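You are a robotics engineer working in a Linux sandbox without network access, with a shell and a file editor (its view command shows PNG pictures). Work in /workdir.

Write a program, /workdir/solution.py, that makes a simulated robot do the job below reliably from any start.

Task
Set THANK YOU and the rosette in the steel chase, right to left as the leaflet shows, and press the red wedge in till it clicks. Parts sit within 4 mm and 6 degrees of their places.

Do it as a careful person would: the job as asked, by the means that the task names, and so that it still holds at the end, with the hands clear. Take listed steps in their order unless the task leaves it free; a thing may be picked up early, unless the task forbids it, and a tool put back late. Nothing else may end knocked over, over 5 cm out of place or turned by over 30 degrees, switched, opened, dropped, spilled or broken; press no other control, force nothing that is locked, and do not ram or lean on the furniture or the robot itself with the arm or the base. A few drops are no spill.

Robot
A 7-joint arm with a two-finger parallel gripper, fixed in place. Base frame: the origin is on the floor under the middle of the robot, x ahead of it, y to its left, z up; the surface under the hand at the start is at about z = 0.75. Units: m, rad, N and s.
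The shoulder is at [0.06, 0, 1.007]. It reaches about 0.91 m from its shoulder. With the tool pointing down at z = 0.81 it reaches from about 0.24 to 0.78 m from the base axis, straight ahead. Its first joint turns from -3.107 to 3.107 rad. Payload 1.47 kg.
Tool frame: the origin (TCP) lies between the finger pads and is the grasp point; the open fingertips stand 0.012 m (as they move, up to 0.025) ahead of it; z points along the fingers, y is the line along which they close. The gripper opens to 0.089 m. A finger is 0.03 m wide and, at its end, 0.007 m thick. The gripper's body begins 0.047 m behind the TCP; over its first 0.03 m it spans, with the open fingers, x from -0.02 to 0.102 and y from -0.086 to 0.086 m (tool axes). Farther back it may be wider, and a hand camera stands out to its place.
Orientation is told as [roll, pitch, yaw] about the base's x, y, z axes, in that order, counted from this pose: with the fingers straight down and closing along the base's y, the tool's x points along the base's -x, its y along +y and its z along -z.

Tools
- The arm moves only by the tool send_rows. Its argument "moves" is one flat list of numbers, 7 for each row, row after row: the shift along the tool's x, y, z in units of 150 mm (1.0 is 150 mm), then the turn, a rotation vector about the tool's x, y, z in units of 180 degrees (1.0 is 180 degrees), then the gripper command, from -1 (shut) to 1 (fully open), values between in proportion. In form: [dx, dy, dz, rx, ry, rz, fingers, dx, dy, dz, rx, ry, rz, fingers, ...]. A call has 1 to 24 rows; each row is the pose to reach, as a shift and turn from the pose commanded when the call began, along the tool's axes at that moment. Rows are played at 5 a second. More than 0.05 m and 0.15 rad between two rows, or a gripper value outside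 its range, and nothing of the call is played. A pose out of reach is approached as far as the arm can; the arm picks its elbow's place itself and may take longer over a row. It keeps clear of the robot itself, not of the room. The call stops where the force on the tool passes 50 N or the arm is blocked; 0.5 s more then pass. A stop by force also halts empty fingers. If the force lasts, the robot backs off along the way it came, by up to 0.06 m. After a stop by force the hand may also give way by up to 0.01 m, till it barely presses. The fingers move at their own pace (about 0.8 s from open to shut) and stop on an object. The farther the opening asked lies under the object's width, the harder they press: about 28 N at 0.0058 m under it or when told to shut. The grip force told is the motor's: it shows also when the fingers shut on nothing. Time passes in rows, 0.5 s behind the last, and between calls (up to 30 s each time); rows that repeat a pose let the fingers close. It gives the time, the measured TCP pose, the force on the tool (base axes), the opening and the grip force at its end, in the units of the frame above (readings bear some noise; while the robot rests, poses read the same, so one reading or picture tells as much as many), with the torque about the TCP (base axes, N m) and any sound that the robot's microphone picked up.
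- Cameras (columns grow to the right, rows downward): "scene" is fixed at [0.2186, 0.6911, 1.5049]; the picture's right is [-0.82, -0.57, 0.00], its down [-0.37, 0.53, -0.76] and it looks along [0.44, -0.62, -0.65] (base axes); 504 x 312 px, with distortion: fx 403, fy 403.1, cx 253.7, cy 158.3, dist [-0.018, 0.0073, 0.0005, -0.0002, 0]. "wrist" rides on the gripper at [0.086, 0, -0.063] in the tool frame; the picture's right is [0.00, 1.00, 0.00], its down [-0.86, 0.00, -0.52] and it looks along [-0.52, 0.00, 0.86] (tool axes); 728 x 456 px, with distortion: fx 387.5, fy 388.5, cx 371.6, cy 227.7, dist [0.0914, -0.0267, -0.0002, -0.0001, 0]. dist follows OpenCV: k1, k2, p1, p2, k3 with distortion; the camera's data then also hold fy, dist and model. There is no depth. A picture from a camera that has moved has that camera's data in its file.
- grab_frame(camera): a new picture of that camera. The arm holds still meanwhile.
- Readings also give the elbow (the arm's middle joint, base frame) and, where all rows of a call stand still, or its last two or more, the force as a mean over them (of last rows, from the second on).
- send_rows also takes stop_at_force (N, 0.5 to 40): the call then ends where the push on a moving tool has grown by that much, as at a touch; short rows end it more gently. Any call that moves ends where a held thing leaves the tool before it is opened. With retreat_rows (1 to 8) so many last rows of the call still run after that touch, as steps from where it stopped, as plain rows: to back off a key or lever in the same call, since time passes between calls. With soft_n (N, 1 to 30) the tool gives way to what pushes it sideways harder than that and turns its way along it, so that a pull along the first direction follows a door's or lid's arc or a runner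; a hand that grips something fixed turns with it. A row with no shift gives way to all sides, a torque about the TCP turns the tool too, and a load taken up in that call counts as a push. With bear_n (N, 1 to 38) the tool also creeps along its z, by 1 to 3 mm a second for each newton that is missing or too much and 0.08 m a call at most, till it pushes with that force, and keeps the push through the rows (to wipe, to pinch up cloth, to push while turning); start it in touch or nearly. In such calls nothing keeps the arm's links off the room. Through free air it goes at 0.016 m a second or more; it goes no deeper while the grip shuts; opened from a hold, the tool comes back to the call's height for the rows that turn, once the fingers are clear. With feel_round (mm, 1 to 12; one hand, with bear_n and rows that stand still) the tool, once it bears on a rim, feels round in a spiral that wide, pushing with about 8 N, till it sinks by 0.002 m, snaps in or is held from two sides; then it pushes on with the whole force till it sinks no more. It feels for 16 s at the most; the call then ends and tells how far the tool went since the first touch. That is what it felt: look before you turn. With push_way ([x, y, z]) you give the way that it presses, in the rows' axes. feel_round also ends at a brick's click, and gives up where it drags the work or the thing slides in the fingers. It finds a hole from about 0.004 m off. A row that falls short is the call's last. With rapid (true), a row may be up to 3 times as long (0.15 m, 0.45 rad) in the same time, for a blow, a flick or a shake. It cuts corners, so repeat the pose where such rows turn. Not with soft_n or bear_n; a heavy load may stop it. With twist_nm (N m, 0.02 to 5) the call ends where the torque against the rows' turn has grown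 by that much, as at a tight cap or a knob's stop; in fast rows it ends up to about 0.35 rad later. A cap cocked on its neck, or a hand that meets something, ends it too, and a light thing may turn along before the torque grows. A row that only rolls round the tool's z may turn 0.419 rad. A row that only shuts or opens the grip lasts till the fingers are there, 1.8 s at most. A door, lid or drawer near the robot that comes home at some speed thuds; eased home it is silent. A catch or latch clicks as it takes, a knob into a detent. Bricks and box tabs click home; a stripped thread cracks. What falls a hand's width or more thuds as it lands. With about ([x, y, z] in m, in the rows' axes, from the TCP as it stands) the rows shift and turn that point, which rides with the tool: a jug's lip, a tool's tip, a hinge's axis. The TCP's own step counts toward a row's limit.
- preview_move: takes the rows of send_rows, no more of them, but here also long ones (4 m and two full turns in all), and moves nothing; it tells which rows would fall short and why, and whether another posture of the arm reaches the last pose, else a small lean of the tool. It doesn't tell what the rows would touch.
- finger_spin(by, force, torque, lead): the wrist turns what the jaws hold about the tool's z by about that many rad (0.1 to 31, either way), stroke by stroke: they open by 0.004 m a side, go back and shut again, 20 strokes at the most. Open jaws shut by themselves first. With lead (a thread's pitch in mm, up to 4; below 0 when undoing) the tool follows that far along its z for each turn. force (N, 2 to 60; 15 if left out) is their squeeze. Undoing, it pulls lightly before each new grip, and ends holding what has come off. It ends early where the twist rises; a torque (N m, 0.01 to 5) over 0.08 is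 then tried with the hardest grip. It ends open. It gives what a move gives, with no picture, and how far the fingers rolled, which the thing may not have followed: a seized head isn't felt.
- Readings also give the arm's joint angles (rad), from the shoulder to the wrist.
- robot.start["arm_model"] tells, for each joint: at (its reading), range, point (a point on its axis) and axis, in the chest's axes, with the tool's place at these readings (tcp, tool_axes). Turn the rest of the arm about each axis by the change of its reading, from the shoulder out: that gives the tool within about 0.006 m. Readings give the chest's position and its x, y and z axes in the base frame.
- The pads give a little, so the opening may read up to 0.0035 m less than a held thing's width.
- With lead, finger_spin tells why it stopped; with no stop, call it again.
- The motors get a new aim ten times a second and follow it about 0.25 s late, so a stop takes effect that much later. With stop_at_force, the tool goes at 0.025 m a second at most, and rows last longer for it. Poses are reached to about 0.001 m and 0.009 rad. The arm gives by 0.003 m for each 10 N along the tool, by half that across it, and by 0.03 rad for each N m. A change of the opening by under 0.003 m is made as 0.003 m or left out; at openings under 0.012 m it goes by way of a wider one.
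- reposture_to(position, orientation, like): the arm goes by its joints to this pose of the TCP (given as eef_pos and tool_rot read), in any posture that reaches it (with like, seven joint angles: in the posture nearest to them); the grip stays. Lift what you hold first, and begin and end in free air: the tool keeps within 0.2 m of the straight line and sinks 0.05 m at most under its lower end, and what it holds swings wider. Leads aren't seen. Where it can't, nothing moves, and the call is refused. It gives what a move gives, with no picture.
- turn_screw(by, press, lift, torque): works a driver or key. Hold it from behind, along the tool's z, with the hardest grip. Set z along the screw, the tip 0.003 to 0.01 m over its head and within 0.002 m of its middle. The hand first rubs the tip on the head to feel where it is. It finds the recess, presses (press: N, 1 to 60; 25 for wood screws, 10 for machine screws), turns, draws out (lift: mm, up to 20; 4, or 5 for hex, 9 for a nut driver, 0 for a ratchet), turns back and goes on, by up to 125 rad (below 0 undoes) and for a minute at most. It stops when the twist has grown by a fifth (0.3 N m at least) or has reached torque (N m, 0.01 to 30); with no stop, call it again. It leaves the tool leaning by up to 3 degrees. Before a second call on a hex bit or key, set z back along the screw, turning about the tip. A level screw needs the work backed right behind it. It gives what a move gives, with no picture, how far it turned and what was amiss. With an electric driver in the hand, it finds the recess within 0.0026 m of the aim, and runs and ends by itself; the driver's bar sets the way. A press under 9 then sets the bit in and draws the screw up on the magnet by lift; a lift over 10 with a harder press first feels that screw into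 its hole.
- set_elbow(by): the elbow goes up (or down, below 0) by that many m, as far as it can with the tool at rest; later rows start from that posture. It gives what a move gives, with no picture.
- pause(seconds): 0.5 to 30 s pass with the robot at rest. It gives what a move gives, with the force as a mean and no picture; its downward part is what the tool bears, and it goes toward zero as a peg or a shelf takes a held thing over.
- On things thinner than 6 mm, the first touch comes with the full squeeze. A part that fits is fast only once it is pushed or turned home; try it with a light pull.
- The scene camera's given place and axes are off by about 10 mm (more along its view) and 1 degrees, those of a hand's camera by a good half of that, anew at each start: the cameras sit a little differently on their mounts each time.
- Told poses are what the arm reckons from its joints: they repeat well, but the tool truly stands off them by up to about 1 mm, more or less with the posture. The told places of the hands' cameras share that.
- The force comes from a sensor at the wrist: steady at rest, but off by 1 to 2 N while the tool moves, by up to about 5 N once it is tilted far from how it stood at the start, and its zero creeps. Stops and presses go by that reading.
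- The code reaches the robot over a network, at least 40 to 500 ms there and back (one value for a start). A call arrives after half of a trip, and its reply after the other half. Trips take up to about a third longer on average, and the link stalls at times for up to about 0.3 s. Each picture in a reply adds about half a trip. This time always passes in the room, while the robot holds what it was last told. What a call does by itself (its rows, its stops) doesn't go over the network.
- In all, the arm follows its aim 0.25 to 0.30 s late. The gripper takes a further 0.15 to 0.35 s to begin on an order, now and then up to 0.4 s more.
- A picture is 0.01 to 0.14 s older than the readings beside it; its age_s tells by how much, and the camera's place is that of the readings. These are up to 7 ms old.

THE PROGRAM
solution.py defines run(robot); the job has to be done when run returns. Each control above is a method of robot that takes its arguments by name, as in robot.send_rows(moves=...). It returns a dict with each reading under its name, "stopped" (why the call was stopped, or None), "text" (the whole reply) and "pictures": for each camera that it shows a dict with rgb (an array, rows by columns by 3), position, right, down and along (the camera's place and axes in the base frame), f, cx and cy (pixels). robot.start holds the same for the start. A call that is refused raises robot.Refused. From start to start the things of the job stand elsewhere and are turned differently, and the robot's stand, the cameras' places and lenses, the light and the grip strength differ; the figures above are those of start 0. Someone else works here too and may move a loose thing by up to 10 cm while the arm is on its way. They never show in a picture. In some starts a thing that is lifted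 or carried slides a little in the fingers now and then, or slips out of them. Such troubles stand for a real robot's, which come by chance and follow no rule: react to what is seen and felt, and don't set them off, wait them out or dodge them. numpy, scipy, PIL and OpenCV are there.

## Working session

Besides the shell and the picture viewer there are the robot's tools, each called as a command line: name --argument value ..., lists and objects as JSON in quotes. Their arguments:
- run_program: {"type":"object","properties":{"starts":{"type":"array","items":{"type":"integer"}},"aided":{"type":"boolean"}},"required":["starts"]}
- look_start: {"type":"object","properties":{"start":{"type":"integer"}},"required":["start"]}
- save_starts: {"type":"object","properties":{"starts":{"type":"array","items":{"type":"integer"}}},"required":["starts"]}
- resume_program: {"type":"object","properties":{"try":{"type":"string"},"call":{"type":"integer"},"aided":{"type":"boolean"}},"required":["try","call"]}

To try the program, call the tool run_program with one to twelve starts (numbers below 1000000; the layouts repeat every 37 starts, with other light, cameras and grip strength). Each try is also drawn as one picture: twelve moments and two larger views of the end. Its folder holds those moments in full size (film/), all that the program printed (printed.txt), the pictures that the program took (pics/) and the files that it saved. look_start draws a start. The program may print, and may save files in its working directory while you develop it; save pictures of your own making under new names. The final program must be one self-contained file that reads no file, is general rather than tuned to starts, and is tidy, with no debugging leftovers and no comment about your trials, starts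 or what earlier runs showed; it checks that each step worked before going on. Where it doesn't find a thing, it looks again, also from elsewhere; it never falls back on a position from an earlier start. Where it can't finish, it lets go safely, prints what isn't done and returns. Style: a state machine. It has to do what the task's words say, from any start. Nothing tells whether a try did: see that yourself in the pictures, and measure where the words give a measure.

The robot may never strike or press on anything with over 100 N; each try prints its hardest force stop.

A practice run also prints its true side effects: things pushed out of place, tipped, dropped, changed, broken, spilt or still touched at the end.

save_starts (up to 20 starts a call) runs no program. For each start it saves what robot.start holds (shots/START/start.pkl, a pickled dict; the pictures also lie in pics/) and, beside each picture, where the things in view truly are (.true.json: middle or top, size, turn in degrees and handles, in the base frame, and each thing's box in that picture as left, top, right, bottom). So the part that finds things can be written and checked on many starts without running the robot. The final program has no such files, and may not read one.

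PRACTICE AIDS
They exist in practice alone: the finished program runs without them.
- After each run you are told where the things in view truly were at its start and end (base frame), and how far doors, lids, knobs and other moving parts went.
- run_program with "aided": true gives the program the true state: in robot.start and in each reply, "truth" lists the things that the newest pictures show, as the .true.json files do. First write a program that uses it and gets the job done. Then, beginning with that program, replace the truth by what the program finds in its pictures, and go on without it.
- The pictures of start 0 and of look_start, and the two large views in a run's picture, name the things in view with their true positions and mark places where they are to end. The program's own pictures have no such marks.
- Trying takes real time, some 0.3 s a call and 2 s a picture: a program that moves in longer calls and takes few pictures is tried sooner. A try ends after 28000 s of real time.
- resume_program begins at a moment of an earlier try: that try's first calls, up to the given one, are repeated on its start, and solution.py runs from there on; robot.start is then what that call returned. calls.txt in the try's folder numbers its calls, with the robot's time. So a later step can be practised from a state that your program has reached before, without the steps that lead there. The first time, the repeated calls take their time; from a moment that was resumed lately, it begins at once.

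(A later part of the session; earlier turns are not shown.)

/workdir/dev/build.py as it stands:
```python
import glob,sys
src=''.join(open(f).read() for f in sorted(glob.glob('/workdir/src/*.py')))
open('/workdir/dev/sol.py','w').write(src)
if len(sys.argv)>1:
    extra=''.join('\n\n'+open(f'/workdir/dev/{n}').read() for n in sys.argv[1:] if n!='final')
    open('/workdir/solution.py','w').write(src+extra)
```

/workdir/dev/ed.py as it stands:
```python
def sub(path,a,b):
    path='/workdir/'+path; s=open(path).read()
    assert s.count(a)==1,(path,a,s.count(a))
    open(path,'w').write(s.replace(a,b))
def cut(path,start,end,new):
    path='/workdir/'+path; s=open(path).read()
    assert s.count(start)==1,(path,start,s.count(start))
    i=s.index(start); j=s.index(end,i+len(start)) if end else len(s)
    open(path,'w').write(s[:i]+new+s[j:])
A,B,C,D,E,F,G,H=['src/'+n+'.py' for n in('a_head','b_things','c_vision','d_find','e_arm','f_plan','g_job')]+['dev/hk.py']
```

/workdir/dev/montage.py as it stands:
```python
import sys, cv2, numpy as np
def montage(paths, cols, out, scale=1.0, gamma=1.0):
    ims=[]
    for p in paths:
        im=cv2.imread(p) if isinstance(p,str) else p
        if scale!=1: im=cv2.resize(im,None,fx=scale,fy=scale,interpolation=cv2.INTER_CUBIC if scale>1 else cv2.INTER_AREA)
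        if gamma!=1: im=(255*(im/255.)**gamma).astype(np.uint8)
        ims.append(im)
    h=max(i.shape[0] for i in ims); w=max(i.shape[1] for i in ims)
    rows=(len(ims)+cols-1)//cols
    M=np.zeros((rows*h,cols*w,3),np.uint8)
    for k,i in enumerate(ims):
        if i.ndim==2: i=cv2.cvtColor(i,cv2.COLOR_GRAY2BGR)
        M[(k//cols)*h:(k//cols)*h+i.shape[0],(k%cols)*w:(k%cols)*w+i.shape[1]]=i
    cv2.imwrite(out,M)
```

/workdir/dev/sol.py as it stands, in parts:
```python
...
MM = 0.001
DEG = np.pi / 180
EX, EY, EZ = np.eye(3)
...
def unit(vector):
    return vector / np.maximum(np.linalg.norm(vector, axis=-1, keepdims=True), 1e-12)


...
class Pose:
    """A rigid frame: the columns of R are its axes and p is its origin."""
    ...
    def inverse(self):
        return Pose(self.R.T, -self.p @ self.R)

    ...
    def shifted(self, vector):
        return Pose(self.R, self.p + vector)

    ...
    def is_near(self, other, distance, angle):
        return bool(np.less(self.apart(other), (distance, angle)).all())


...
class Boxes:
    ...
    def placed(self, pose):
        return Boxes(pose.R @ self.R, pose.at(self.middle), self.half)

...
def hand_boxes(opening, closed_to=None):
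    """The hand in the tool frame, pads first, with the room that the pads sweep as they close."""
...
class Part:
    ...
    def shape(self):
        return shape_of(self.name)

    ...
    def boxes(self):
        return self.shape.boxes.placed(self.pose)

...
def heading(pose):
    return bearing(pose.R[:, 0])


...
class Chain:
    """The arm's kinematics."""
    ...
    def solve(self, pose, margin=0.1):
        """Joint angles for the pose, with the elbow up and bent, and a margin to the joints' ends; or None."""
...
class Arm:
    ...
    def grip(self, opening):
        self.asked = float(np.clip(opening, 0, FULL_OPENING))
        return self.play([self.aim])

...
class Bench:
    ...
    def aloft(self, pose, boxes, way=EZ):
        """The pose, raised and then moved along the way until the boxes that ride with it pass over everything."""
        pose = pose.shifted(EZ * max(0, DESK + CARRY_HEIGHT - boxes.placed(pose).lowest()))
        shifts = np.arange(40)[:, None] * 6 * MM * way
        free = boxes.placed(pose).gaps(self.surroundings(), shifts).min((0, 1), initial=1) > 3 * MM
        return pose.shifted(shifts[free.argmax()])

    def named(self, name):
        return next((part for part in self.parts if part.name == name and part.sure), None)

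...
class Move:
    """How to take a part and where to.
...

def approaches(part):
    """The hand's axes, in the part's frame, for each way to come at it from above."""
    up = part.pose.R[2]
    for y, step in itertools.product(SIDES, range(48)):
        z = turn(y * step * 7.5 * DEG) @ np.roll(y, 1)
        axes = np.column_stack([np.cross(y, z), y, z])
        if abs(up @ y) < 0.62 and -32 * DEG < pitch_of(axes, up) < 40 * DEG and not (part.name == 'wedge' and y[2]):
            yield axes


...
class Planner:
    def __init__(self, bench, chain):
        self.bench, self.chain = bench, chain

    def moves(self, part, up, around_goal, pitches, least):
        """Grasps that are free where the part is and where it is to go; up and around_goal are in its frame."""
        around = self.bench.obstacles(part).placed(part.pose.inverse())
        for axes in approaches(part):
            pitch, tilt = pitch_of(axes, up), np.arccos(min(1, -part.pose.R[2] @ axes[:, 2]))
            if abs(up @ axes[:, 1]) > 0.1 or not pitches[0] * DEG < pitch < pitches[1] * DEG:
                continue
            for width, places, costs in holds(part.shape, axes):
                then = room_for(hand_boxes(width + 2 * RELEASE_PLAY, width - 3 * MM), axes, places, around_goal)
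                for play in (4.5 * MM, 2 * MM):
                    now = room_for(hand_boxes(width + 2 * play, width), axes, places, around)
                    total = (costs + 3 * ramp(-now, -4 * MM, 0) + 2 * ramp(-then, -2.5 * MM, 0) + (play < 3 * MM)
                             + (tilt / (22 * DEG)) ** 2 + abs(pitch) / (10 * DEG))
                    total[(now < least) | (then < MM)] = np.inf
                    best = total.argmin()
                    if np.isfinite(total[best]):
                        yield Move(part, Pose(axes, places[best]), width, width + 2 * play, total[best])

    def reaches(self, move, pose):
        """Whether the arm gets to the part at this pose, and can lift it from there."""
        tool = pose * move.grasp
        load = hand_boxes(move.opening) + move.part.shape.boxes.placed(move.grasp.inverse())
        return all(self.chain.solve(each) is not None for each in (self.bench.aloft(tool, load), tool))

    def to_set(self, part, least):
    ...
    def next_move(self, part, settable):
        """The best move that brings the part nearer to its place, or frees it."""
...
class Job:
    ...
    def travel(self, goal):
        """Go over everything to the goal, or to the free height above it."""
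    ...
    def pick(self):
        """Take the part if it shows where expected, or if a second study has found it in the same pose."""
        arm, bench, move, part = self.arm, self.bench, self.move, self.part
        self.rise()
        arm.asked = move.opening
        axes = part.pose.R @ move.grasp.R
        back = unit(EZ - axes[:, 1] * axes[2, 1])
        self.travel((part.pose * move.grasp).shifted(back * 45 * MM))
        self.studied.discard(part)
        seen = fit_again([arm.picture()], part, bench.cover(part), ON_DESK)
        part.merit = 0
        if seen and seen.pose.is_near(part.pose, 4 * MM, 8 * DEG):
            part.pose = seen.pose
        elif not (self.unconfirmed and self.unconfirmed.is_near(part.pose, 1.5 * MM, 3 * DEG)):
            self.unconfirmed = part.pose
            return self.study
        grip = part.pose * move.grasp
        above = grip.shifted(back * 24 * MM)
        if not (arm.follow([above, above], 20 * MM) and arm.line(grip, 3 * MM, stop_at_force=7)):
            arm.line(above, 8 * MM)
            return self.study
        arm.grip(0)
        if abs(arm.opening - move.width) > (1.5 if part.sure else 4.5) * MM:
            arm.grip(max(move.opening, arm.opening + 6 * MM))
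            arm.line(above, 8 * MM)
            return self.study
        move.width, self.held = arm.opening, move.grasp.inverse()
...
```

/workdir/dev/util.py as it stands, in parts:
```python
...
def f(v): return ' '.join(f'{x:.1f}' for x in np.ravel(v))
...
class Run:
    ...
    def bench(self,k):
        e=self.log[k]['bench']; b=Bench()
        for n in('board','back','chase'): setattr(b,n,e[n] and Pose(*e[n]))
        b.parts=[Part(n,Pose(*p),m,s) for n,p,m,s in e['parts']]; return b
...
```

```bash
cd /workdir; sed -n 1480,1486p solution.py; cat dev/t18.py dev/t20.py; cat dev/util.py | head -70; cat src/b_things.py
```

```text
        self.rise()
        arm, load = self.arm, self.load()
        goal = self.bench.aloft(goal, load)
        joints = arm.chain.solve(goal, 0)
        if joints is None:
            raise Snag
        arm.mind_elbow()
from util import *
import sys
R=Run((int(sys.argv[1]),int(sys.argv[2]))); ch=Chain(R.start)
for k in map(int,sys.argv[4:]):
    b=R.bench(k); b.back=find_back_edge([R.pic(i) for i in range(7)],b.board); pl=Planner(b,ch); part=[p for p in b.parts if p.name==sys.argv[3]][0]
    print(k,part.sure,f(part.pose.p*1e3),part.pose.R.round(2).tolist(),f(b.back.local(part.pose.p)*1e3))
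    for least in (1.5*MM,0,-2*MM):
        n=r=0
        for up in SIDES:
            axes = next(axes for axes in QUARTER_TURNS if axes[:, 2] @ up > 0.9)
            desk = DESK_BOX.placed(Pose(axes, -up * part.shape.half))
            for m in pl.moves(part,up,desk,(-16,69),least):
                n+=1; r+=pl.reaches(m,part.pose)
        print(least,n,r)
    t=time.time(); m=pl.next_move(part,part.sure); print(m and (m.cost,m.sets,pitch_of(m.grasp.R,part.pose.R[2])/DEG),time.time()-t)
from util import *
R=Run((20,23)); b=R.bench(60); ch=Chain(R.start); print(ch.limits)
part=R.part(60); b.parts=[p for p in b.parts if p.name!='wedge']+[part]
pl=Planner(b,ch); m=pl.next_move(part,True); tool=part.pose*m.grasp
print(f(tool.p*1e3),heading(tool)/DEG,m.cost)
for dz in (0,0.02,0.045,0.06,0.08): print(ch.solve(tool.shifted(EZ*dz)))
import pickle, time, glob, os
from sol import *
import sol
from montage import montage
np.set_printoptions(precision=3,suppress=True,linewidth=170)
def short(n):
    n=n.replace('letter ','').replace(' block','').replace(' space','').replace('locking ','')
    return n.upper() if len(n)==1 else n
def f(v): return ' '.join(f'{x:.1f}' for x in np.ravel(v))
def rel(a,b):
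    d=a.inverse()*b; return f(d.p*1e3)+' / '+f(turn_of(d.R)/DEG)
def load_old(path,n=6):
    L=pickle.load(open(path,'rb')); o=Optics()
    P=[Picture(r['pictures']['wrist'],tool_pose(r['state']),r['state']['grip_width'],o) for r in L]
    T={short(t['name']):t for r in L for t in r.get('truth',[])}
    B=np.array(T['type board']['centre']); B[2]=0.75
    ok=calibrate(o,P[:n],B)
    [p.refresh() for p in P]
    return P,T,o,ok
class Run:
    def __init__(self,no):
        self.dir=no if isinstance(no,str) else sorted(glob.glob(f'/workdir/runs/{no[0]:03d}_start{no[1]}'))[0]
        d=pickle.load(open(self.dir+'/log.pkl','rb')); self.log,self.start=d['log'],d['start']
        self.files=sorted(glob.glob(self.dir+'/pics/*_wrist.png'),key=lambda p:int(os.path.basename(p).split('_')[0]))[-len(self.log):]
        self.optics=Optics(); self.optics.mount=self.log[-1]['mount']; self.optics.white=self.log[-1]['white']; self.optics.margin=7
    def pic(self,k):
        e=self.log[k]; return Picture(dict(e['data'],rgb=cv2.imread(self.files[k])[...,::-1].copy()),Pose(*e['tool']),e['opening'],self.optics)
    def bench(self,k):
        e=self.log[k]['bench']; b=Bench()
        for n in('board','back','chase'): setattr(b,n,e[n] and Pose(*e[n]))
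        b.parts=[Part(n,Pose(*p),m,s) for n,p,m,s in e['parts']]; return b
    def part(self,k):
        n,p,m,s=self.log[k]['part']; return Part(n,Pose(*p),m,s)
    def held(self,k): return Pose(*self.log[k]['held'])
    def truth(self,k): return self.log[k]['truth']
def true_pose(t): return Pose(turn(EZ*t['yaw']*DEG),t['centre'])
def draw(pic,items,centre=None,size=0.03,out=200,gamma=0.7):
    """items: list of (edges,pose,colour)"""
    if centre is None: k=out/pic.raw.shape[1]; A=np.array([[k,0,0],[0,k,0]]); shape=(out,int(pic.raw.shape[0]*k))
    else:
        uv=pic.project(centre); s=size*pic.focal[0]/pic.camera.local(centre)[2]; k=out/2/s
        A=np.array([[k,0,out/2-k*uv[0]],[0,k,out/2-k*uv[1]]]); shape=(out,out)
    im=cv2.warpAffine(np.ascontiguousarray(pic.raw[...,::-1]),A,shape,flags=cv2.INTER_CUBIC)
    im=(255*(im/255.)**gamma).astype(np.uint8)
    for e,pose,col in items:
        sight=unit(pose.local(pic.eye)-e[:,:3]); f=(e[:,6:9]*sight).sum(1); b=(e[:,9:12]*sight).sum(1)
        keep=np.where(~e[:,9:12].any(1),f>0.1,(f>0)&(b<=0))
        for u in pic.project(pose.at(e[keep,:3]))@A[:,:2].T+A[:,2]:
            if np.abs(u).max()<5000: cv2.circle(im,(int(u[0]*16),int(u[1]*16)),16,col,-1,cv2.LINE_AA,4)
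    return im
def report(parts,T):
    o=[]
    for n in LINE+SPARES:
        p=next((p for p in parts if p.name==n),None)
        if p is None: o.append(f'{n}:MISSING'); continue
        if n not in T: continue
        t=T[n]; tilt=np.degrees(np.arccos(np.clip(p.pose.R[2,2],-1,1)))
        if n=='blank': tilt=min(tilt,180-tilt); tt=min(t['tilt'],180-t['tilt'])
        else: tt=t['tilt']
        d=np.linalg.norm(p.pose.p-t['centre'])*1e3
        dy=(np.degrees(heading(p.pose))-t['yaw']+180)%360-180
        if n in TWO_WAY: dy=(dy+90)%180-90
        bad=d>2.5 or abs(tilt-tt)>4 or (abs(dy)>4 and tt<45)
        if bad or tt>5 or not p.sure or n in('blank','wedge') or p.merit<1.05: o.append(f"{'BAD ' if bad else ''}{n}{'' if p.sure else '?'}:m{p.merit:.2f} d{d:.1f} t{tilt:.0f}/{tt}"+(f' y{dy:.0f}' if tt<45 else ''))
    return ' | '.join(o)


# ---------------------------------------------------------------- the hand and the things

DESK = 0.75
TOOL_DOWN = np.diag([-1.0, 1.0, -1.0])
FULL_OPENING = 89 * MM
FINGER_HALF_WIDTH = 15 * MM
TIP_AHEAD = 25 * MM
CAMERA_PLACE = np.array([86, 0, -63]) * MM
CAMERA_AXIS = np.array([-0.517, 0, 0.856])


def tip_ahead(opening):
    """How far the fingertips stand ahead of the TCP."""
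    return np.interp(opening / MM, [0, 24, 35, 50, 70, 89], [24.5, 25, 24.6, 22.9, 18.7, 12.3]) * MM


def hand_boxes(opening, closed_to=None):
    """The hand in the tool frame, pads first, with the room that the pads sweep as they close."""
    tip, out = tip_ahead(opening) / MM, opening / MM / 2
    inner = out if closed_to is None else closed_to / MM / 2
    finger = [(-15, 15, inner, out + 7, -20, tip), (-9, 9, out + 2, out + 13.5, -20, tip - 9),
              (-17, 17, out + 1, out + 28, -47, tip - 42)]
    spans = [(x0, x1, side * y0, side * y1, z0, z1)
             for x0, x1, y0, y1, z0, z1 in finger for side in (1, -1)]
    return Boxes.of(*spans, (-24, 106, -90, 90, -80, -43), (-42, 106, -90, 90, -150, -77),
                    (-52, 52, -60, 60, -300, -150))


LINE = ['T', 'H', 'A', 'N', 'K', 'blank', 'Y', 'O', 'U', 'rosette', 'wedge']
SPARES = ['S', 'R', 'E']
WIDTH = dict(T=18, H=20, A=21, N=20, K=20, blank=12, Y=20, O=21, U=20, rosette=27, wedge=20, S=18, R=19.5, E=17)
TWO_WAY = {'N', 'O', 'rosette', 'blank', 'wedge'}

# Mirrored outlines as x, y pairs in mm; a second outline is a hole.
GLYPHS = {
    'T': [(-6.1, 10, 6.1, 10, 6.1, 6.1, 2.8, 6.1, 2.8, -10, -2.8, -10, -2.8, 6.1, -6.1, 6.1)],
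    'H': [(-7, 10, -1.3, 10, -1.3, 2.9, 1.3, 2.9, 1.3, 10, 7, 10, 7, -10, 1.3, -10, 1.3, -1,
           -1.3, -1, -1.3, -10, -7, -10)],
    'A': [(-5, 10, 5, 10, 7.7, -10, 2.1, -10, 1.6, -6.6, -1.6, -6.6, -2.1, -10, -7.7, -10),
          (0, 6.7, 1.2, -3.3, -1.2, -3.3)],
    'N': [(-7, 10, -1.5, 10, -1.5, 0.2, 1.4, 10, 7, 10, 7, -10, 1.5, -10, 1.5, 0.2, -1.7, -10, -7, -10)],
    'K': [(-6.4, 10, -0.9, 10, 1.4, 2.2, 1.4, 10, 7, 10, 7, -10, 1.4, -10, 1.4, -0.2, -1.2, -10,
           -7, -10, -3.5, 1.1)],
    'Y': [(-7, 10, -1.6, 10, 0, 3.7, 1.6, 10, 7, 10, 2.7, -4.6, 2.7, -10, -2.7, -10, -2.7, -4.6)],
    'O': [(-2.5, 10, 2.5, 10, 5.9, 8.4, 7.5, 5, 7.5, -5, 5.9, -8.4, 2.5, -10, -2.5, -10, -5.9, -8.4,
           -7.5, -5, -7.5, 5, -5.9, 8.4), (0, 6.3, 1.4, 5.4, 1.4, -5.4, 0, -6.3, -1.4, -5.4, -1.4, 5.4)],
    'U': [(-7, 10, -1.3, 10, -1.3, -5.4, 0, -6.3, 1.3, -5.4, 1.3, 10, 7, 10, 7, -5, 5.6, -8.5, 2.5, -10,
           -2.5, -10, -5.6, -8.5, -7, -5)],
    'S': [(-6, 4, -5, 8.2, -1.5, 10, 2, 10, 5, 8.3, 6, 4.5, 4.5, 1, -0.8, -3.2, -1.2, -5.4, 0, -6.2,
           1.2, -5.4, 1.2, -2.4, 6, -2.4, 5.4, -7.8, 2, -10, -2, -10, -5.2, -8, -6.1, -4.4, -4.6, -1,
           0.8, 3.4, 1.1, 5.6, 0, 6.3, -1.1, 5.6, -1.1, 4)],
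    'R': [(6.7, 10, 6.7, -10, 1.2, -10, 1.2, -0.8, -1, -1, -1, -10, -6.4, -10, -6.4, -2.4, -4.4, 0.8,
           -6.7, 3.4, -6.4, 7.6, -3, 10), (1.2, 6.4, 1.2, 2.5, -1.3, 2.8, -1.3, 6.1)],
    'E': [(-5.5, 10, 5.6, 10, 5.6, -10, -5.6, -10, -5.6, -6, 0, -6, 0, -1.6, -5.2, -1.6, -5.2, 2.3,
           0, 2.3, 0, 6, -5.5, 6)],
    'rosette': [tuple(c for a in np.arange(64) * np.pi / 32 for c in
                      (radius + 0.4 * np.cos(16 * a)) * np.array([np.cos(a), 0.955 * np.sin(a)]))
                for radius in (10, 8.6)],
}
GLYPH_STEP = 0.5 * MM

# Colour mixes in which the inside of an edge outshines its outside; 0 stands for any change.
BRIGHT = np.array([0.4, 0.35, 0.25])
DARK = -BRIGHT
WARM = np.array([1.0, 0, -1.0])
RED = np.array([0.7, -0.7, 0])
ANY = np.zeros(3)
WOOD_CLASS, FACE_CLASS, RED_CLASS = range(3)


def outline(ring, facing, mix, spacing, beyond=None, flip=False):
    """Edge samples round a flat ring of points.

    Each row holds the point, the way out of the ring, the face's normal, the normal of the face
    beyond the edge (0 for a marking) and the colour mix.
    """
    ring = np.asarray(ring, float)
    sense = np.sign(np.cross(ring, np.roll(ring, -1, 0)).sum(0) @ facing) * (-1 if flip else 1)
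    rows = []
    for a, b in zip(ring, np.roll(ring, -1, 0)):
        count = max(1, round(np.linalg.norm(b - a) / spacing))
        out = unit(np.cross(b - a, facing)) * sense
        other = np.zeros(3) if beyond is None else beyond(out)
        rows += [np.r_[a + (b - a) * (k + 0.5) / count, out, facing, other, mix] for k in range(count)]
    return np.array(rows)


def level_ring(pairs, height):
    return np.array([(x, y, height) for x, y in np.reshape(pairs, (-1, 2))]) * MM


def rectangle(x0, x1, y0, y1, height):
    return level_ring((x0, y0, x1, y0, x1, y1, x0, y1), height)


def prism_outline(section, half_depth, mix):
    """Silhouette samples of a convex x-z section (mm) drawn out along y."""
    section = np.array(section, float)
    ends = [np.insert(section, 1, side * half_depth, axis=1) * MM for side in (1, -1)]
    middle = ends[0].mean(0) * (1, 0, 1)
    sides = [np.array([ends[0][k - 1], ends[0][k], ends[1][k], ends[1][k - 1]]) for k in range(len(section))]
    faces = ends + sides
    normals = unit(np.array([np.cross(f[1] - f[0], f[2] - f[1]) for f in faces]))
    normals *= np.sign([(f[0] - middle) @ n for f, n in zip(faces, normals)])[:, None]
    offsets = np.array([f[0] @ n for f, n in zip(faces, normals)])
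    rows = []
    for k, face in enumerate(faces):
        samples = outline(face, normals[k], mix, 3.5 * MM)
        distance = np.abs(samples[:, :3] @ normals.T - offsets) + (np.arange(len(faces)) == k)
        samples[:, 9:12] = normals[distance.argmin(1)]
        rows.append(samples)
    return np.vstack(rows)


def upright_section(half_width, low, high):
    return [(-half_width, low), (half_width, low), (half_width, high), (-half_width, high)]


def skin(boxes, kind, top_kind, count=5):
    """Surface patches of boxes: point, normal, area in mm^2 and colour class."""
    steps = (np.arange(count) + 0.5) / count * 2 - 1
    rows = []
    for middle, half in zip(boxes.middle, boxes.half):
        for axis, sign, a, b in itertools.product(range(3), (1, -1), steps, steps):
            normal = sign * np.eye(3)[axis]
            point = middle + half * np.roll([sign, a, b], axis)
            area = 4 * half.prod() / half[axis] / count ** 2 / MM ** 2
            covered = (np.abs(point + normal * MM - boxes.middle) < boxes.half).all(1).any()
            if not covered:
                rows.append(np.r_[point, normal, area, top_kind if normal[2] > 0 else kind])
    return np.array(rows, np.float32)


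class Shape:
    """What a part looks like and how much room it takes."""

    def __init__(self, name):
        self.name = name
        half = WIDTH.get(name, 20) / 2
        if name == 'wedge':
            self.boxes = Boxes.of((-half, half, -12, 12, -12, 2.5), (-7.5, 7.5, -8, 8, 2.5, 17.8),
                                  (-7.5, 7.5, -12, 12, -17.8, -12))
            body = [(-6.6, -17.9), (6.6, -17.9), (9.7, -11.7), (9.7, 2.5), (-9.7, 2.5), (-9.7, -11.7)]
            self.edges = np.vstack([prism_outline(body, 11.9, RED),
                                    prism_outline(upright_section(7.2, 2.5, 17.4), 7.6, RED)])
            self.skin = skin(self.boxes, RED_CLASS, RED_CLASS, 4)
        elif name == 'blank':
            self.boxes = Boxes.of((-half, half, -12, 12, -9.75, 9.75))
            self.edges = prism_outline(upright_section(half - 0.2, -9.6, 9.5), 11.8, WARM)
            self.skin = skin(self.boxes, WOOD_CLASS, WOOD_CLASS)
        else:
            self.boxes = Boxes.of((-half, half, -12, 12, -11.6, 11.6))
            wood = prism_outline(upright_section(half - 0.2, -11.5, 10.1), 11.85, WARM)
            rings = [outline(level_ring(ring, 11.6), EZ, BRIGHT, 3 * MM, flip=k > 0)
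                     for k, ring in enumerate(GLYPHS.get(name, []))]
            rim = outline(rectangle(0.3 - half, half - 0.3, -11.8, 11.8, 11.4), EZ, DARK, 3.5 * MM)
            self.edges = np.vstack([wood[wood[:, 8] < 0.5], rim] + rings)
            self.skin = skin(self.boxes, WOOD_CLASS, FACE_CLASS)
        self.plain_edges = self.edges[(self.edges[:, 12:] != BRIGHT).any(1)]
        self.held_edges = self.edges.copy()
        if name not in GLYPHS:
            self.held_edges[np.abs(np.cross(self.edges[:, 6:9], self.edges[:, 3:6])[:, 1]) > 0.9, 9:] = 0
        self.half = np.abs(self.boxes.corners()).max((0, 1))
        self.twins = [np.eye(3)]
        if name in TWO_WAY:
            self.twins += [np.diag([-1.0, -1.0, 1.0])]
        if name == 'blank':
            self.twins += [np.diag([1.0, -1.0, -1.0]), np.diag([-1.0, 1.0, -1.0])]

    @cached_property
    def glyph(self):
        """The face as a small picture, 23 mm square, with x to the right and y down."""
        fine = np.zeros((470, 470), np.uint8)
        for k, ring in enumerate(GLYPHS[self.name]):
            corners = np.round(np.reshape(ring, (-1, 2)) * 20 + 234.5).astype(np.int32)
            cv2.fillPoly(fine, [corners], 0 if k else 255)
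        if self.name == 'rosette':
            cv2.circle(fine, (235, 235), 136, 150, 26)
            cv2.circle(fine, (235, 235), 90, 55, -1)
        small = cv2.resize(fine.astype(np.float32), (47, 47), interpolation=cv2.INTER_AREA)
        return cv2.GaussianBlur(small, (0, 0), 1.3)


shape_of = lru_cache(None)(Shape)

CHASE_TOP = 14 * MM
CHASE_FLOOR = 4 * MM
LINE_START = 111.3 * MM
LINE_END = -110.9 * MM
CHASE_BOXES = Boxes.of((-124, 124, 12.6, 30.5, 0, 14), (-124, 124, -30.5, -12.6, 0, 14),
                       (111.3, 124, -13, 13, 0, 14), (-124, -110.9, -13, 13, 0, 14), (-124, 124, -13, 13, 0, 4))
CHASE_MARKS = [rectangle(-109.6, -91.5, 15.3, 26.7, 14), rectangle(-109.6, -91.5, -26.7, -15.3, 14)]
CHASE_ARROW = level_ring((79.6, -21.5, 91.6, -15.5, 91.6, -19.5, 109.6, -19.5, 109.6, -23.5, 91.6, -23.5,
                          91.6, -27.5), 14)
CHASE_EDGES = np.vstack([outline(rectangle(-123.8, 123.8, -30.4, 30.4, 14), EZ, ANY, 4 * MM),
                         outline(rectangle(-110.9, 111.3, -12.7, 12.7, 14), EZ, ANY, 4 * MM),
                         outline(CHASE_ARROW, EZ, BRIGHT, 2 * MM)]
                        + [outline(mark, EZ, RED, 2 * MM) for mark in CHASE_MARKS])

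BOARD_TOP = 8 * MM
BOARD_BOXES = Boxes.of((-88, 88, -132, 132, 0, 8), *[(x - 1.5, x + 1.5, -131, 131, 8, 11)
                                                     for x in (-84, -28, 28, 84)])
BOARD_EDGES = outline(rectangle(-88, 88, -132, 132, 7.5), EZ, ANY, 6 * MM)
CASE_EDGES = np.array([row for row in outline(rectangle(0, 60, -120, 120, 1), EZ, WARM, 4 * MM) if row[3] < -0.9])

# Room to keep free for the ink pads, the stamp case, its knob and the leaflet behind the board, and the tools beside it.
BEHIND_BOXES = Boxes.of((-12, 300, -400, -135, 0, 22), (0, 300, -400, 400, 0, 44), (24, 300, -400, 400, 0, 64),
                        (90, 300, -250, 600, 0, 110), (114, 300, -250, 600, 0, 300))
BESIDE_BOXES = Boxes.of((-185, 120, -700, -335, 0, 95))
DESK_BOX = Boxes.of((-2000, 2000, -2000, 2000, -200, 0))
```

```bash
cd /workdir/dev; python3 build.py; cat > t22.py <<'E'
from util import *
R=Run((22,55)); b=R.bench(12); ch=Chain(R.start)
print([p.name for p in b.parts])
part=b.named('T')
pl=Planner(b,ch); m=pl.next_move(part,True); tool=part.pose*m.grasp
print(f(tool.p*1e3),heading(tool)/DEG,m.cost,tool.R)
axes=tool.R; back = unit(EZ - axes[:, 1] * axes[2, 1]); print(back)
load = hand_boxes(m.opening) + m.part.shape.boxes.placed(m.grasp.inverse())
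a=b.aloft(tool,load); print('aloft',f(a.p*1e3),ch.solve(a,-1))
for op in (m.opening,0.089):
  h=b.aloft(tool.shifted(back*45*MM),hand_boxes(op)+hand_boxes(m.opening)); print('hover',f(h.p*1e3),ch.solve(h,-1))
for dz in (0,0.02,0.045,0.06,0.08): print(ch.solve(tool.shifted(back*dz),-1))
print(ch.limits)
E
python3 t22.py
```

```text
['H', 'N', 'R', 'O', 'A', 'K', 'U', 'S', 'E', 'Y', 'rosette', 'wedge', 'blank', 'T']
621.4 310.0 788.8 -25.42864221023875 4.367284816857792 [[ 0.897 -0.435 -0.076]
 [-0.427 -0.809 -0.405]
 [ 0.115  0.395 -0.911]]
[0.187 0.348 0.919]
aloft 621.4 310.0 844.1 [ 0.618  1.119 -0.     0.662 -0.291  1.67   1.102]
hover 629.8 325.7 838.5 None
hover 629.8 325.7 838.5 None
[ 0.614  1.154 -0.     0.754 -0.291  1.548  1.135]
[ 0.623  1.234 -0.     0.557 -0.289  1.662  1.109]
None
None
None
[[-3.054 -2.025 -3.054 -0.052 -3.054 -1.658 -3.054]
 [ 3.054  2.059  3.054  3.159  3.054  3.107  3.054]]
```

```bash
cd /workdir/dev; cat > /tmp/e.py <<'E'
from ed import *
sub(F,'''def approaches(part):''','''def backed_off(grip):
    """The tool's pose just clear of the part, on a way that is steep but runs along the pads."""
    closing = grip.R[:, 1]
    return grip.shifted(unit(EZ - closing * closing[2]) * 24 * MM)


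def approaches(part):''')
sub(F,'''        self.bench, self.chain = bench, chain
''','''        self.bench, self.chain = bench, chain
        self.attempts = []

    def futility(self, grip):
        """What speaks against a grip like those that were attempted over and over."""
        return 4 * max(0, sum(grip.is_near(other, 25 * MM, 20 * DEG) for other in self.attempts) - 1)
''')
sub(F,'''                    if np.isfinite(total[best]):
                        yield Move(part, Pose(axes, places[best]), width, width + 2 * play, total[best])
''','''                    if np.isfinite(total[best]):
                        grasp = Pose(axes, places[best])
                        yield Move(part, grasp, width, width + 2 * play, total[best] + self.futility(part.pose * grasp))
''')
sub(F,'''        return all(self.chain.solve(each) is not None for each in (self.bench.aloft(tool, load), tool))
''','''        above = backed_off(tool)
        return all(self.chain.solve(each) is not None for each in (self.bench.aloft(above, load), above, tool))
''')
sub(G,'''        axes = part.pose.R @ move.grasp.R
        back = unit(EZ - axes[:, 1] * axes[2, 1])
        self.travel((part.pose * move.grasp).shifted(back * 45 * MM))
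''','''        self.planner.attempts.append(part.pose * move.grasp)
        self.travel(backed_off(part.pose * move.grasp).shifted(EZ * 20 * MM))
''')
sub(G,'''        above = grip.shifted(back * 24 * MM)
''','''        above = backed_off(grip)
''')
E
PYTHONPATH=. python3 /tmp/e.py; python3 build.py; python3 t22.py; cat ../src/c_vision.py
```

```text
['H', 'N', 'R', 'O', 'A', 'K', 'U', 'S', 'E', 'Y', 'rosette', 'wedge', 'blank', 'T']
618.3 312.3 790.0 157.6320772883778 5.862668739516435 [[-0.899  0.435  0.042]
 [ 0.37   0.809 -0.457]
 [-0.233 -0.395 -0.889]]
[0.187 0.348 0.919]
aloft 618.3 312.3 845.3 [ 0.657  0.974 -0.     0.94  -0.399  1.502 -1.961]
hover 626.7 327.9 839.7 [ 0.671  1.106 -0.     0.721 -0.394  1.588 -1.983]
hover 626.7 327.9 839.8 [ 0.671  1.106 -0.     0.721 -0.394  1.588 -1.983]
[ 0.652  1.036  0.     0.985 -0.405  1.402 -1.922]
[ 0.66   1.059 -0.     0.894 -0.4    1.468 -1.944]
[ 0.67   1.111 -0.     0.736 -0.395  1.569 -1.976]
[ 0.677  1.181 -0.     0.571 -0.394  1.659 -2.006]
None
[[-3.054 -2.025 -3.054 -0.052 -3.054 -1.658 -3.054]
 [ 3.054  2.059  3.054  3.159  3.054  3.107  3.054]]


# ---------------------------------------------------------------- pictures

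class Optics:
    """What is learnt about the hand camera: how it sits on its mount, and its colour cast."""

    def __init__(self):
        self.mount = np.zeros(6)
        self.white = np.ones(3, np.float32)
        self.margin = 61


class Picture:
    def __init__(self, data, tool, opening, optics):
        self.raw, self.tool, self.opening, self.optics = data['rgb'], tool, opening, optics
        self.focal = np.array([data['f'], data.get('fy', data['f'])], float)
        self.centre = np.array([data['cx'], data['cy']], float)
        self.dist = np.array(data.get('dist', np.zeros(5)), float)
        left, _, right = np.linalg.svd(np.column_stack([data['right'], data['down'], data['along']]))
        self.told = Pose(left @ right, data['position'])
        self.refresh()

    def refresh(self):
        """Take over the latest calibration."""
        self.camera = self.told * Pose(turn(self.optics.mount[3:]), self.optics.mount[:3])
        self.eye = self.camera.p
        for name in ('rgb', 'clear', 'tones', 'classes'):
            self.__dict__.pop(name, None)

    def project(self, points):
        local = self.camera.local(points)
        depth = np.maximum(local[..., 2], MM)
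        x, y = local[..., 0] / depth, local[..., 1] / depth
        k1, k2, p1, p2 = self.dist[:4]
        r = np.minimum(x * x + y * y, 2.0)
        gain = 1 + r * (k1 + r * k2)
        bent = np.stack([x * gain + 2 * p1 * x * y + p2 * (r + 2 * x * x),
                         y * gain + 2 * p2 * x * y + p1 * (r + 2 * y * y)], -1)
        return bent * self.focal + self.centre

    def slopes(self, points):
        """Pixels per metre as the points move along the base's axes, as (n, 2, 3)."""
        moved = self.project(points[:, None] + np.eye(3) * 1e-5) - self.project(points)[:, None]
        return moved.transpose(0, 2, 1) / 1e-5

    def rays(self, pixels):
        """Directions of pixels in the camera's frame."""
        matrix = np.array([[self.focal[0], 0, self.centre[0]], [0, self.focal[1], self.centre[1]], EZ])
        flat = cv2.undistortPoints(np.reshape(pixels, (-1, 1, 2)).astype(float), matrix, self.dist)[:, 0]
        return unit(np.c_[flat, np.ones(len(flat))])

    @staticmethod
    def read(image, pixels):
        """The image's values at pixels given as (rows, columns, 2); 0 outside it."""
        return cv2.remap(image, np.clip(pixels, -9, 9999).astype(np.float32), None, cv2.INTER_LINEAR)

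    def sample(self, image, points):
        return self.read(image, self.project(points))

    def shows(self, points):
        return self.sample(self.clear, np.reshape(points, (1, -1, 3)))[0] > 0.99

    def silhouette(self, boxes):
        mask = np.zeros(self.raw.shape[:2], np.uint8)
        for corners in self.project(boxes.corners()):
            cv2.fillConvexPoly(mask, cv2.convexHull(np.clip(corners, -9999, 9999).round().astype(np.int32)), 1)
        return mask

    @cached_property
    def rgb(self):
        return cv2.GaussianBlur(self.raw.astype(np.float32), (0, 0), 0.7) / self.optics.white

    @cached_property
    def clear(self):
        """1 where the fingers do not hide the desk."""
        fingers = self.silhouette(hand_boxes(self.opening)[:6].placed(self.tool))
        fingers[[0, -1]] = fingers[:, [0, -1]] = 0
        return 1 - cv2.dilate(fingers, np.ones((self.optics.margin,) * 2, np.uint8)).astype(np.float32)

    @cached_property
    def tones(self):
        """Per pixel: how warm, how pink, and how much warmer than the dark desk."""
        r, g, b = cv2.split(self.rgb)
        total = r + g + b + 3
        warm, pink = (r - b) / total, (r - 2 * g + b) / total
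        brown = (r - b)[(warm > 0.1) & (np.abs(pink) < 0.06) & (self.clear > 0)]
        desk = np.clip(np.percentile(brown, 45), 10, 30) if len(brown) > 1000 else 18
        return warm, pink, (r - b) / np.float32(desk)

    @cached_property
    def classes(self):
        """Evidence from -1 to 1 for bare wood, a stamp's face and red plastic."""
        warm, pink, level = self.tones
        red = ramp(pink, 0.14, 0.24) * ramp(warm, 0.1, 0.2)
        brown = ramp(warm, 0.05, 0.11) * (1 - red)
        pinkish = ramp(pink, 0.012, 0.04)
        wood = brown * (1 - 0.7 * pinkish) * (0.3 + 0.7 * ramp(level, 0.9, 1.9))
        face = brown * (0.15 + 0.85 * pinkish) * (0.5 + 0.5 * ramp(level, 0.4, 1.2))
        return ((2 * np.stack([wood, face, red]) - 1) * self.clear).astype(np.float32)


def plan_view(pictures, layer, points):
    """Mean of one layer of the pictures at the points, and how many pictures show each."""
    seen = [picture.sample(picture.clear, points) > 0.99 for picture in pictures]
    total = sum(picture.sample(layer(picture), points) * mask for picture, mask in zip(pictures, seen))
    count = np.sum(seen, 0)
    return total / np.maximum(count, 1), count


# ---------------------------------------------------------------- calibration

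def balance(optics, pictures):
    """Take the colour cast from the paper on the desk."""
    pixels = np.vstack([picture.raw[::4, ::4].reshape(-1, 3) for picture in pictures]).astype(np.float32)
    pixels = pixels[pixels.max(1) < 252]
    paper = np.median(pixels[pixels.min(1) >= np.percentile(pixels.min(1), 90)], 0)
    optics.white = paper / paper.mean()
    for picture in pictures:
        picture.refresh()


def matched_rays(pictures, middle):
    """Pairs of rays from two pictures each that meet at one feature on the desk."""
    step, size = 0.8 * MM, 720
    corner = middle - step * size / 2 * (EX + EY)
    plane = lattice(corner, step * EX, step * EY, size, size)
    sift, features = cv2.SIFT_create(1500, contrastThreshold=0.02), []
    for picture in pictures:
        pixels = picture.project(plane)
        grey = picture.read(cv2.cvtColor(picture.raw, cv2.COLOR_RGB2GRAY), pixels)
        usable = cv2.erode((picture.read(picture.clear, pixels) > 0.99).astype(np.uint8), np.ones((13, 13)))
        keys, codes = sift.detectAndCompute(grey, usable)
        if len(keys) > 20:
            places = corner + np.array([(k.pt[0] - 0.25, k.pt[1] - 0.25, 0) for k in keys]) * step
            features.append((picture, places, codes, np.array([k.angle for k in keys]),
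                             picture.rays(picture.project(places))))
    pairs = []
    for a, b in itertools.combinations(features, 2):
        for best, second in cv2.BFMatcher().knnMatch(a[2], b[2], k=2):
            i, j = best.queryIdx, best.trainIdx
            if (best.distance < 0.75 * second.distance and np.linalg.norm(a[1][i] - b[1][j]) < 60 * MM
                    and abs((a[3][i] - b[3][j] + 180) % 360 - 180) < 20):
                pairs.append((a[0].told, b[0].told, a[4][i], b[4][j]))
    return pairs


def calibrate(optics, pictures, middle):
    """Find the camera's true seat from features seen from several sides; middle lies on the desk."""
    pairs = matched_rays(pictures, middle + 4 * MM * EZ)
    if len(pairs) < 80:
        return False
    axes = [np.array([pair[k].R for pair in pairs]) for k in (0, 1)]
    places = [np.array([pair[k].p for pair in pairs]) for k in (0, 1)]
    rays = [np.array([pair[k] for pair in pairs]) for k in (2, 3)]

    def meeting(mount):
        a, b = [(axes[k] @ (rays[k] @ turn(mount[3:]).T)[..., None])[..., 0] for k in (0, 1)]
        eyes = [places[k] + axes[k] @ mount[:3] for k in (0, 1)]
        normal, base = np.cross(a, b), eyes[1] - eyes[0]
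        sine = np.linalg.norm(normal, axis=1) + 1e-9
        reach = (np.cross(base, b) * normal).sum(1) / sine ** 2
        miss = (base * normal).sum(1) / sine * 0.25 / np.maximum(reach, 0.05)
        return miss, eyes[0][:, 2] + a[:, 2] * reach - middle[2], sine

    def errors(mount, on_desk):
        miss, height, sine = meeting(mount)
        return np.r_[miss, (height * sine)[on_desk], mount[:3] * 0.02, mount[3:] * 0.01]

    mount, on_desk = optics.mount, []
    for scale in (3, 1, 0.3, 0.3, 0.3):
        mount = least_squares(errors, mount, args=(on_desk,), loss='cauchy', f_scale=scale * MM,
                              x_scale=[MM] * 3 + [3 * MM] * 3).x
        miss, height, _ = meeting(mount)
        near = height[(np.abs(height) < 6 * MM) & (np.abs(miss) < MM)]
        if scale < 1 and len(near) > 30:
            on_desk = np.flatnonzero(np.abs(height - np.median(near)) < 2 * MM)
    if np.median(np.abs(miss)) > 0.6 * MM:
        return False
    optics.mount, optics.margin = mount, 7
    balance(optics, pictures)
    return True


# ---------------------------------------------------------------- fitting shapes to pictures

def edge_offsets(picture, edges, pose, reach, cover):
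    """Look for each visible edge sample across its edge.

    Gives the rows of the pose's linear equations, the offsets found (m) and their contrasts.
    """
    points = pose.at(edges[:, :3])
    sight = unit(pose.local(picture.eye) - edges[:, :3])
    facing, beyond = (edges[:, 6:9] * sight).sum(1), (edges[:, 9:12] * sight).sum(1)
    marking = ~edges[:, 9:12].any(1)
    keep = np.where(marking, facing > 0.2, (facing > 0) & (beyond <= 0))
    keep &= ~cover.hide(points + (sight * 2 * MM + edges[:, 3:6] * 0.7 * MM) @ pose.R.T, picture.eye)
    keep &= picture.shows(points)
    if not keep.any():
        return np.zeros((0, 6)), np.zeros(0), np.zeros(0)
    edges, points = edges[keep], points[keep]
    pixels, slopes = picture.project(points), picture.slopes(points)
    along = unit((slopes @ (np.cross(edges[:, 6:9], edges[:, 3:6]) @ pose.R.T)[..., None])[..., 0])
    across = along[:, ::-1] * (1, -1)
    pull = (across[:, None] @ slopes)[:, 0]
    sense = np.sign((pull * (edges[:, 3:6] @ pose.R.T)).sum(1))[:, None]
    across, pull = across * sense, pull * sense
    scale = np.linalg.norm(pull, axis=1)
    span = np.maximum(reach * scale, 1.6)
    steps = np.linspace(-1, 1, 21) * span[:, None]
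    line = pixels[:, None] + steps[..., None] * across[:, None]
    change = sum(picture.read(picture.rgb, line + (side * along - across)[:, None])
                 - picture.read(picture.rgb, line + (side * along + across)[:, None]) for side in (-0.8, 0.8)) / 2
    mix = edges[:, 12:15]
    contrast = np.where(mix.any(1)[:, None], (change * mix[:, None]).sum(2), np.linalg.norm(change, axis=2) / 1.7)
    contrast *= picture.read(picture.clear, line + 1.5 * np.sign(steps)[..., None] * across[:, None]) > 0.99
    peak = (contrast[:, 1:-1] >= contrast[:, :-2]) & (contrast[:, 1:-1] > contrast[:, 2:])
    merit = np.sqrt(np.maximum(contrast[:, 1:-1], 0)) * peak * (1 - 0.5 * np.linspace(-0.9, 0.9, 19) ** 2)
    rows, best = np.arange(len(points)), merit.argmax(1) + 1
    before, top, after = (contrast[rows, best + k] for k in (-1, 0, 1))
    fine = np.clip((before - after) / np.minimum(2 * (before - 2 * top + after), -1e-6), -0.5, 0.5)
    offset = (steps[rows, best] + fine * span / 10) / scale
    way = pull / scale[:, None]
    return np.c_[way, np.cross(points - pose.p, way)], offset, top * (merit.max(1) > 0)


def leeway(shifts, turns, axes=np.eye(3)):
    """How far a pose may well be off along (mm) and about (degrees) the axes, as columns of motions."""
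    return block_diag(axes * shifts * MM, axes * turns * DEG)


ANY_WAY = leeway(5, 20)
LEVEL = leeway(5, (0, 0, 20))
ON_DESK = leeway((8, 8, 0), (0, 0, 10))


def fit_edges(pictures, edges, pose, reaches, cover=lambda pose: NOTHING, freedom=ANY_WAY):
    """Move a pose until its edges lie on those in the pictures; also gives the share of edges found.

    reaches are the search ranges (mm) of the passes.
    """
    drift, support = np.zeros(6), 0.0
    for reach in np.array(reaches) * MM:
        found = [edge_offsets(picture, edges, pose, reach, cover(pose)) for picture in pictures]
        rows, offset, contrast = (np.concatenate(part) for part in zip(*found))
        if len(offset) < 10:
            return pose, 0.0
        rows, strength, step = rows @ freedom, ramp(contrast, 2, 12), np.zeros(6)
        for _ in range(4):
            weight = strength / (1 + ((offset - rows @ step) / (0.3 * reach)) ** 2) ** 2 / MM ** 2
            step = np.linalg.solve(rows.T @ (rows * weight[:, None]) + np.eye(6), rows.T @ (weight * offset) - drift)
        drift, motion = drift + step, freedom @ step
        pose = Pose(turn(motion[3:]) @ pose.R, pose.p + motion[:3])
        support = np.mean(ramp(contrast, 2, 6) * np.exp(-((offset - rows @ step) / (0.8 * MM)) ** 2))
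    return pose, support


class Region:
    """The pictures' colour evidence round one place, to rate many poses of a shape at once."""

    def __init__(self, pictures, middle, taken=NOTHING):
        self.middle, self.views = middle, []
        for picture in pictures:
            to_eye = picture.eye - middle
            axis = unit(-to_eye)
            right = unit(np.cross(axis, picture.camera.R[:, 1]))
            axes = np.array([right, np.cross(axis, right), axis])
            pixels = picture.project(lattice(middle - 40 * MM * (axes[0] + axes[1]), axes[0] * MM, axes[1] * MM, 81, 81))
            free = 1 - picture.silhouette(taken).astype(np.float32)
            layers = np.stack([picture.read(layer, pixels) for layer in picture.classes])
            layers = np.minimum(layers, 2 * picture.read(free, pixels) - 0.1)
            layers = np.stack([cv2.GaussianBlur(layer, (0, 0), 1.0) for layer in layers])
            self.views.append((axes.astype(np.float32), np.float32(np.linalg.norm(to_eye)), layers.ravel()))

    def rate(self, shape, turns, places):
        """Area (mm^2, mean over the pictures) that each pose explains, less what speaks against it."""
        points, normals, area = shape.skin[:, :3].T, shape.skin[:, 3:6].T, shape.skin[:, 6]
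        layer = shape.skin[:, 7].astype(np.int32) * 81 * 81
        turns, shifts = turns.astype(np.float32), (places - self.middle).astype(np.float32)
        total = 0
        for axes, distance, layers in self.views:
            local = axes @ turns
            seen = (local.reshape(-1, 3) @ points).reshape(len(turns), 3, -1) + (shifts @ axes.T)[..., None]
            zoom = distance * 1000 / (distance + seen[:, 2])
            column, row = (np.clip(seen[:, k] * zoom + 40.5, 0, 80).astype(np.int32) for k in (0, 1))
            total += (layers[layer + row * 81 + column] * np.maximum(-local[:, 2] @ normals, 0)) @ area
        return total / len(self.views)

    def search(self, shape):
        """The best few poses of the shape here, out of all its turns."""
        random = np.random.default_rng(0)
        turns = np.concatenate([Rotation.random(1000, random).as_matrix()]
                               + [turn(EZ * k * 10 * DEG) @ QUARTER_TURNS for k in range(9)])
        corners = shape.boxes.corners().reshape(-1, 3)

        def above_desk(turns, places):
            return np.c_[places[:, :2], np.maximum(places[:, 2], DESK - 1.5 * MM - (turns[:, 2] @ corners.T).min(1))]

        places = above_desk(turns, np.tile(self.middle, (len(turns), 1)))
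        rates = self.rate(shape, turns, places)
        for keep, tries, passes, shift, angle in ((90, 4, 3, 2.5, 9), (30, 6, 4, 1.5, 6), (8, 16, 6, 0.7, 3)):
            order = np.argsort(-rates)[:keep]
            turns, places, rates = turns[order], places[order], rates[order]
            for _ in range(passes):
                spins = Rotation.from_rotvec(random.normal(0, angle * DEG / 1.5, (keep * tries, 3))).as_matrix()
                new_turns = spins @ np.repeat(turns, tries, 0)
                shifts = random.normal(0, shift * MM / 1.5, (keep * tries, 3))
                new_places = above_desk(new_turns, np.repeat(places, tries, 0) + shifts)
                new_rates = self.rate(shape, new_turns, new_places)
                best = new_rates.reshape(keep, tries).argmax(1) + np.arange(keep) * tries
                better = new_rates[best] > rates
                best = best[better]
                turns[better], places[better], rates[better] = new_turns[best], new_places[best], new_rates[best]
        poses = []
        for k in np.argsort(-rates):
            pose = Pose(turns[k], places[k])
            if all(pose.apart(other * Pose(twin))[1] > 15 * DEG for other in poses for twin in shape.twins):
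                poses.append(pose)
        return poses[:3]


def face_views(pictures, pose, margin, cover=NOTHING):
    """Flat views of a letter block's face, each with a weight for how well it is seen."""
    size = 47 + 2 * margin
    corner = np.array([-GLYPH_STEP * (size // 2)] * 2 + [11.6 * MM])
    face = pose.at(lattice(corner, EX * GLYPH_STEP, EY * GLYPH_STEP, size, size))
    probes = pose.at([(x * MM, y * MM, 13 * MM) for x in (-6, 0, 6) for y in (-8, 0, 8)])
    views = []
    for picture in pictures:
        sight = picture.eye - probes[4]
        slant = unit(sight) @ pose.R[:, 2]
        if slant > 0.22 and picture.shows(probes).all() and cover.hide(probes, picture.eye).sum() < 2:
            views.append((picture.sample(picture.rgb, face) @ BRIGHT.astype(np.float32),
                          slant * 0.3 / np.linalg.norm(sight)))
    return views


def glyph_inset(shape):
    inset = max(0, round(23.5 - (shape.half[0] - MM) / GLYPH_STEP))
    return slice(1, -1), slice(inset, 47 - inset)


def glyph_match(pictures, shape, pose, cover=NOTHING):
    """Correlation of the face with the shape's glyph, and how well the face is seen."""
    views, window = face_views(pictures, pose, 0, cover), glyph_inset(shape)
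    if not views:
        return 0.0, 0.0
    matches = [cv2.matchTemplate(view[window], shape.glyph[window], cv2.TM_CCOEFF_NORMED)[0, 0] for view, _ in views]
    weights = np.array([weight for _, weight in views])
    return float(np.average(matches, weights=weights ** 2)), weights.max()


def glyph_guesses(pictures, pose, names, cover):
    """The letters and poses that suit the face of a roughly placed block, best first."""
    guesses = []
    for angle in (quarter * 90 + nudge for quarter in range(4) for nudge in (-7, 0, 7)):
        turned = pose * Pose(turn(EZ * angle * DEG))
        views = sorted(face_views(pictures, turned, 8, cover), key=lambda view: -view[1])[:3]
        if not views:
            continue
        merged = sum(view * np.float32(weight / (view.std() + 1)) for view, weight in views)
        for name in names:
            shape = shape_of(name)
            window = glyph_inset(shape)
            match = cv2.matchTemplate(merged[:, window[1].start:window[1].stop + 16][1:-1], shape.glyph[window],
                                      cv2.TM_CCOEFF_NORMED)
            _, best, _, (column, row) = cv2.minMaxLoc(match)
            shift = Pose(p=np.array([column - 8, row - 8, 0]) * GLYPH_STEP)
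            guesses.append((best, name, round(angle / 90) % (2 if name in TWO_WAY else 4), turned * shift))
    distinct = {}
    for best, name, quarter, guess in sorted(guesses, key=lambda guess: -guess[0]):
        distinct.setdefault((name, quarter), (best, name, guess))
    return list(distinct.values())


@dataclass(eq=False)
class Part:
    """A part as last seen; sure is False for a letter block whose face has not been read."""
    name: str
    pose: Pose
    merit: float = 0.0
    sure: bool = True

    @property
    def shape(self):
        return shape_of(self.name)

    @property
    def boxes(self):
        return self.shape.boxes.placed(self.pose)

    @property
    def upright(self):
        return max((self.pose.R @ twin)[2, 2] for twin in self.shape.twins) > np.cos(8 * DEG)


def fit_part(pictures, shape, pose, cover, reaches=(2.5, 2, 1.5, 1.2), edges=None, freedom=ANY_WAY):
    own = Boxes(shape.boxes.R, shape.boxes.middle, shape.boxes.half - 1.2 * MM)
    return fit_edges(pictures, shape.edges if edges is None else edges, pose, reaches,
                     lambda now: cover + own.placed(now), freedom)
```

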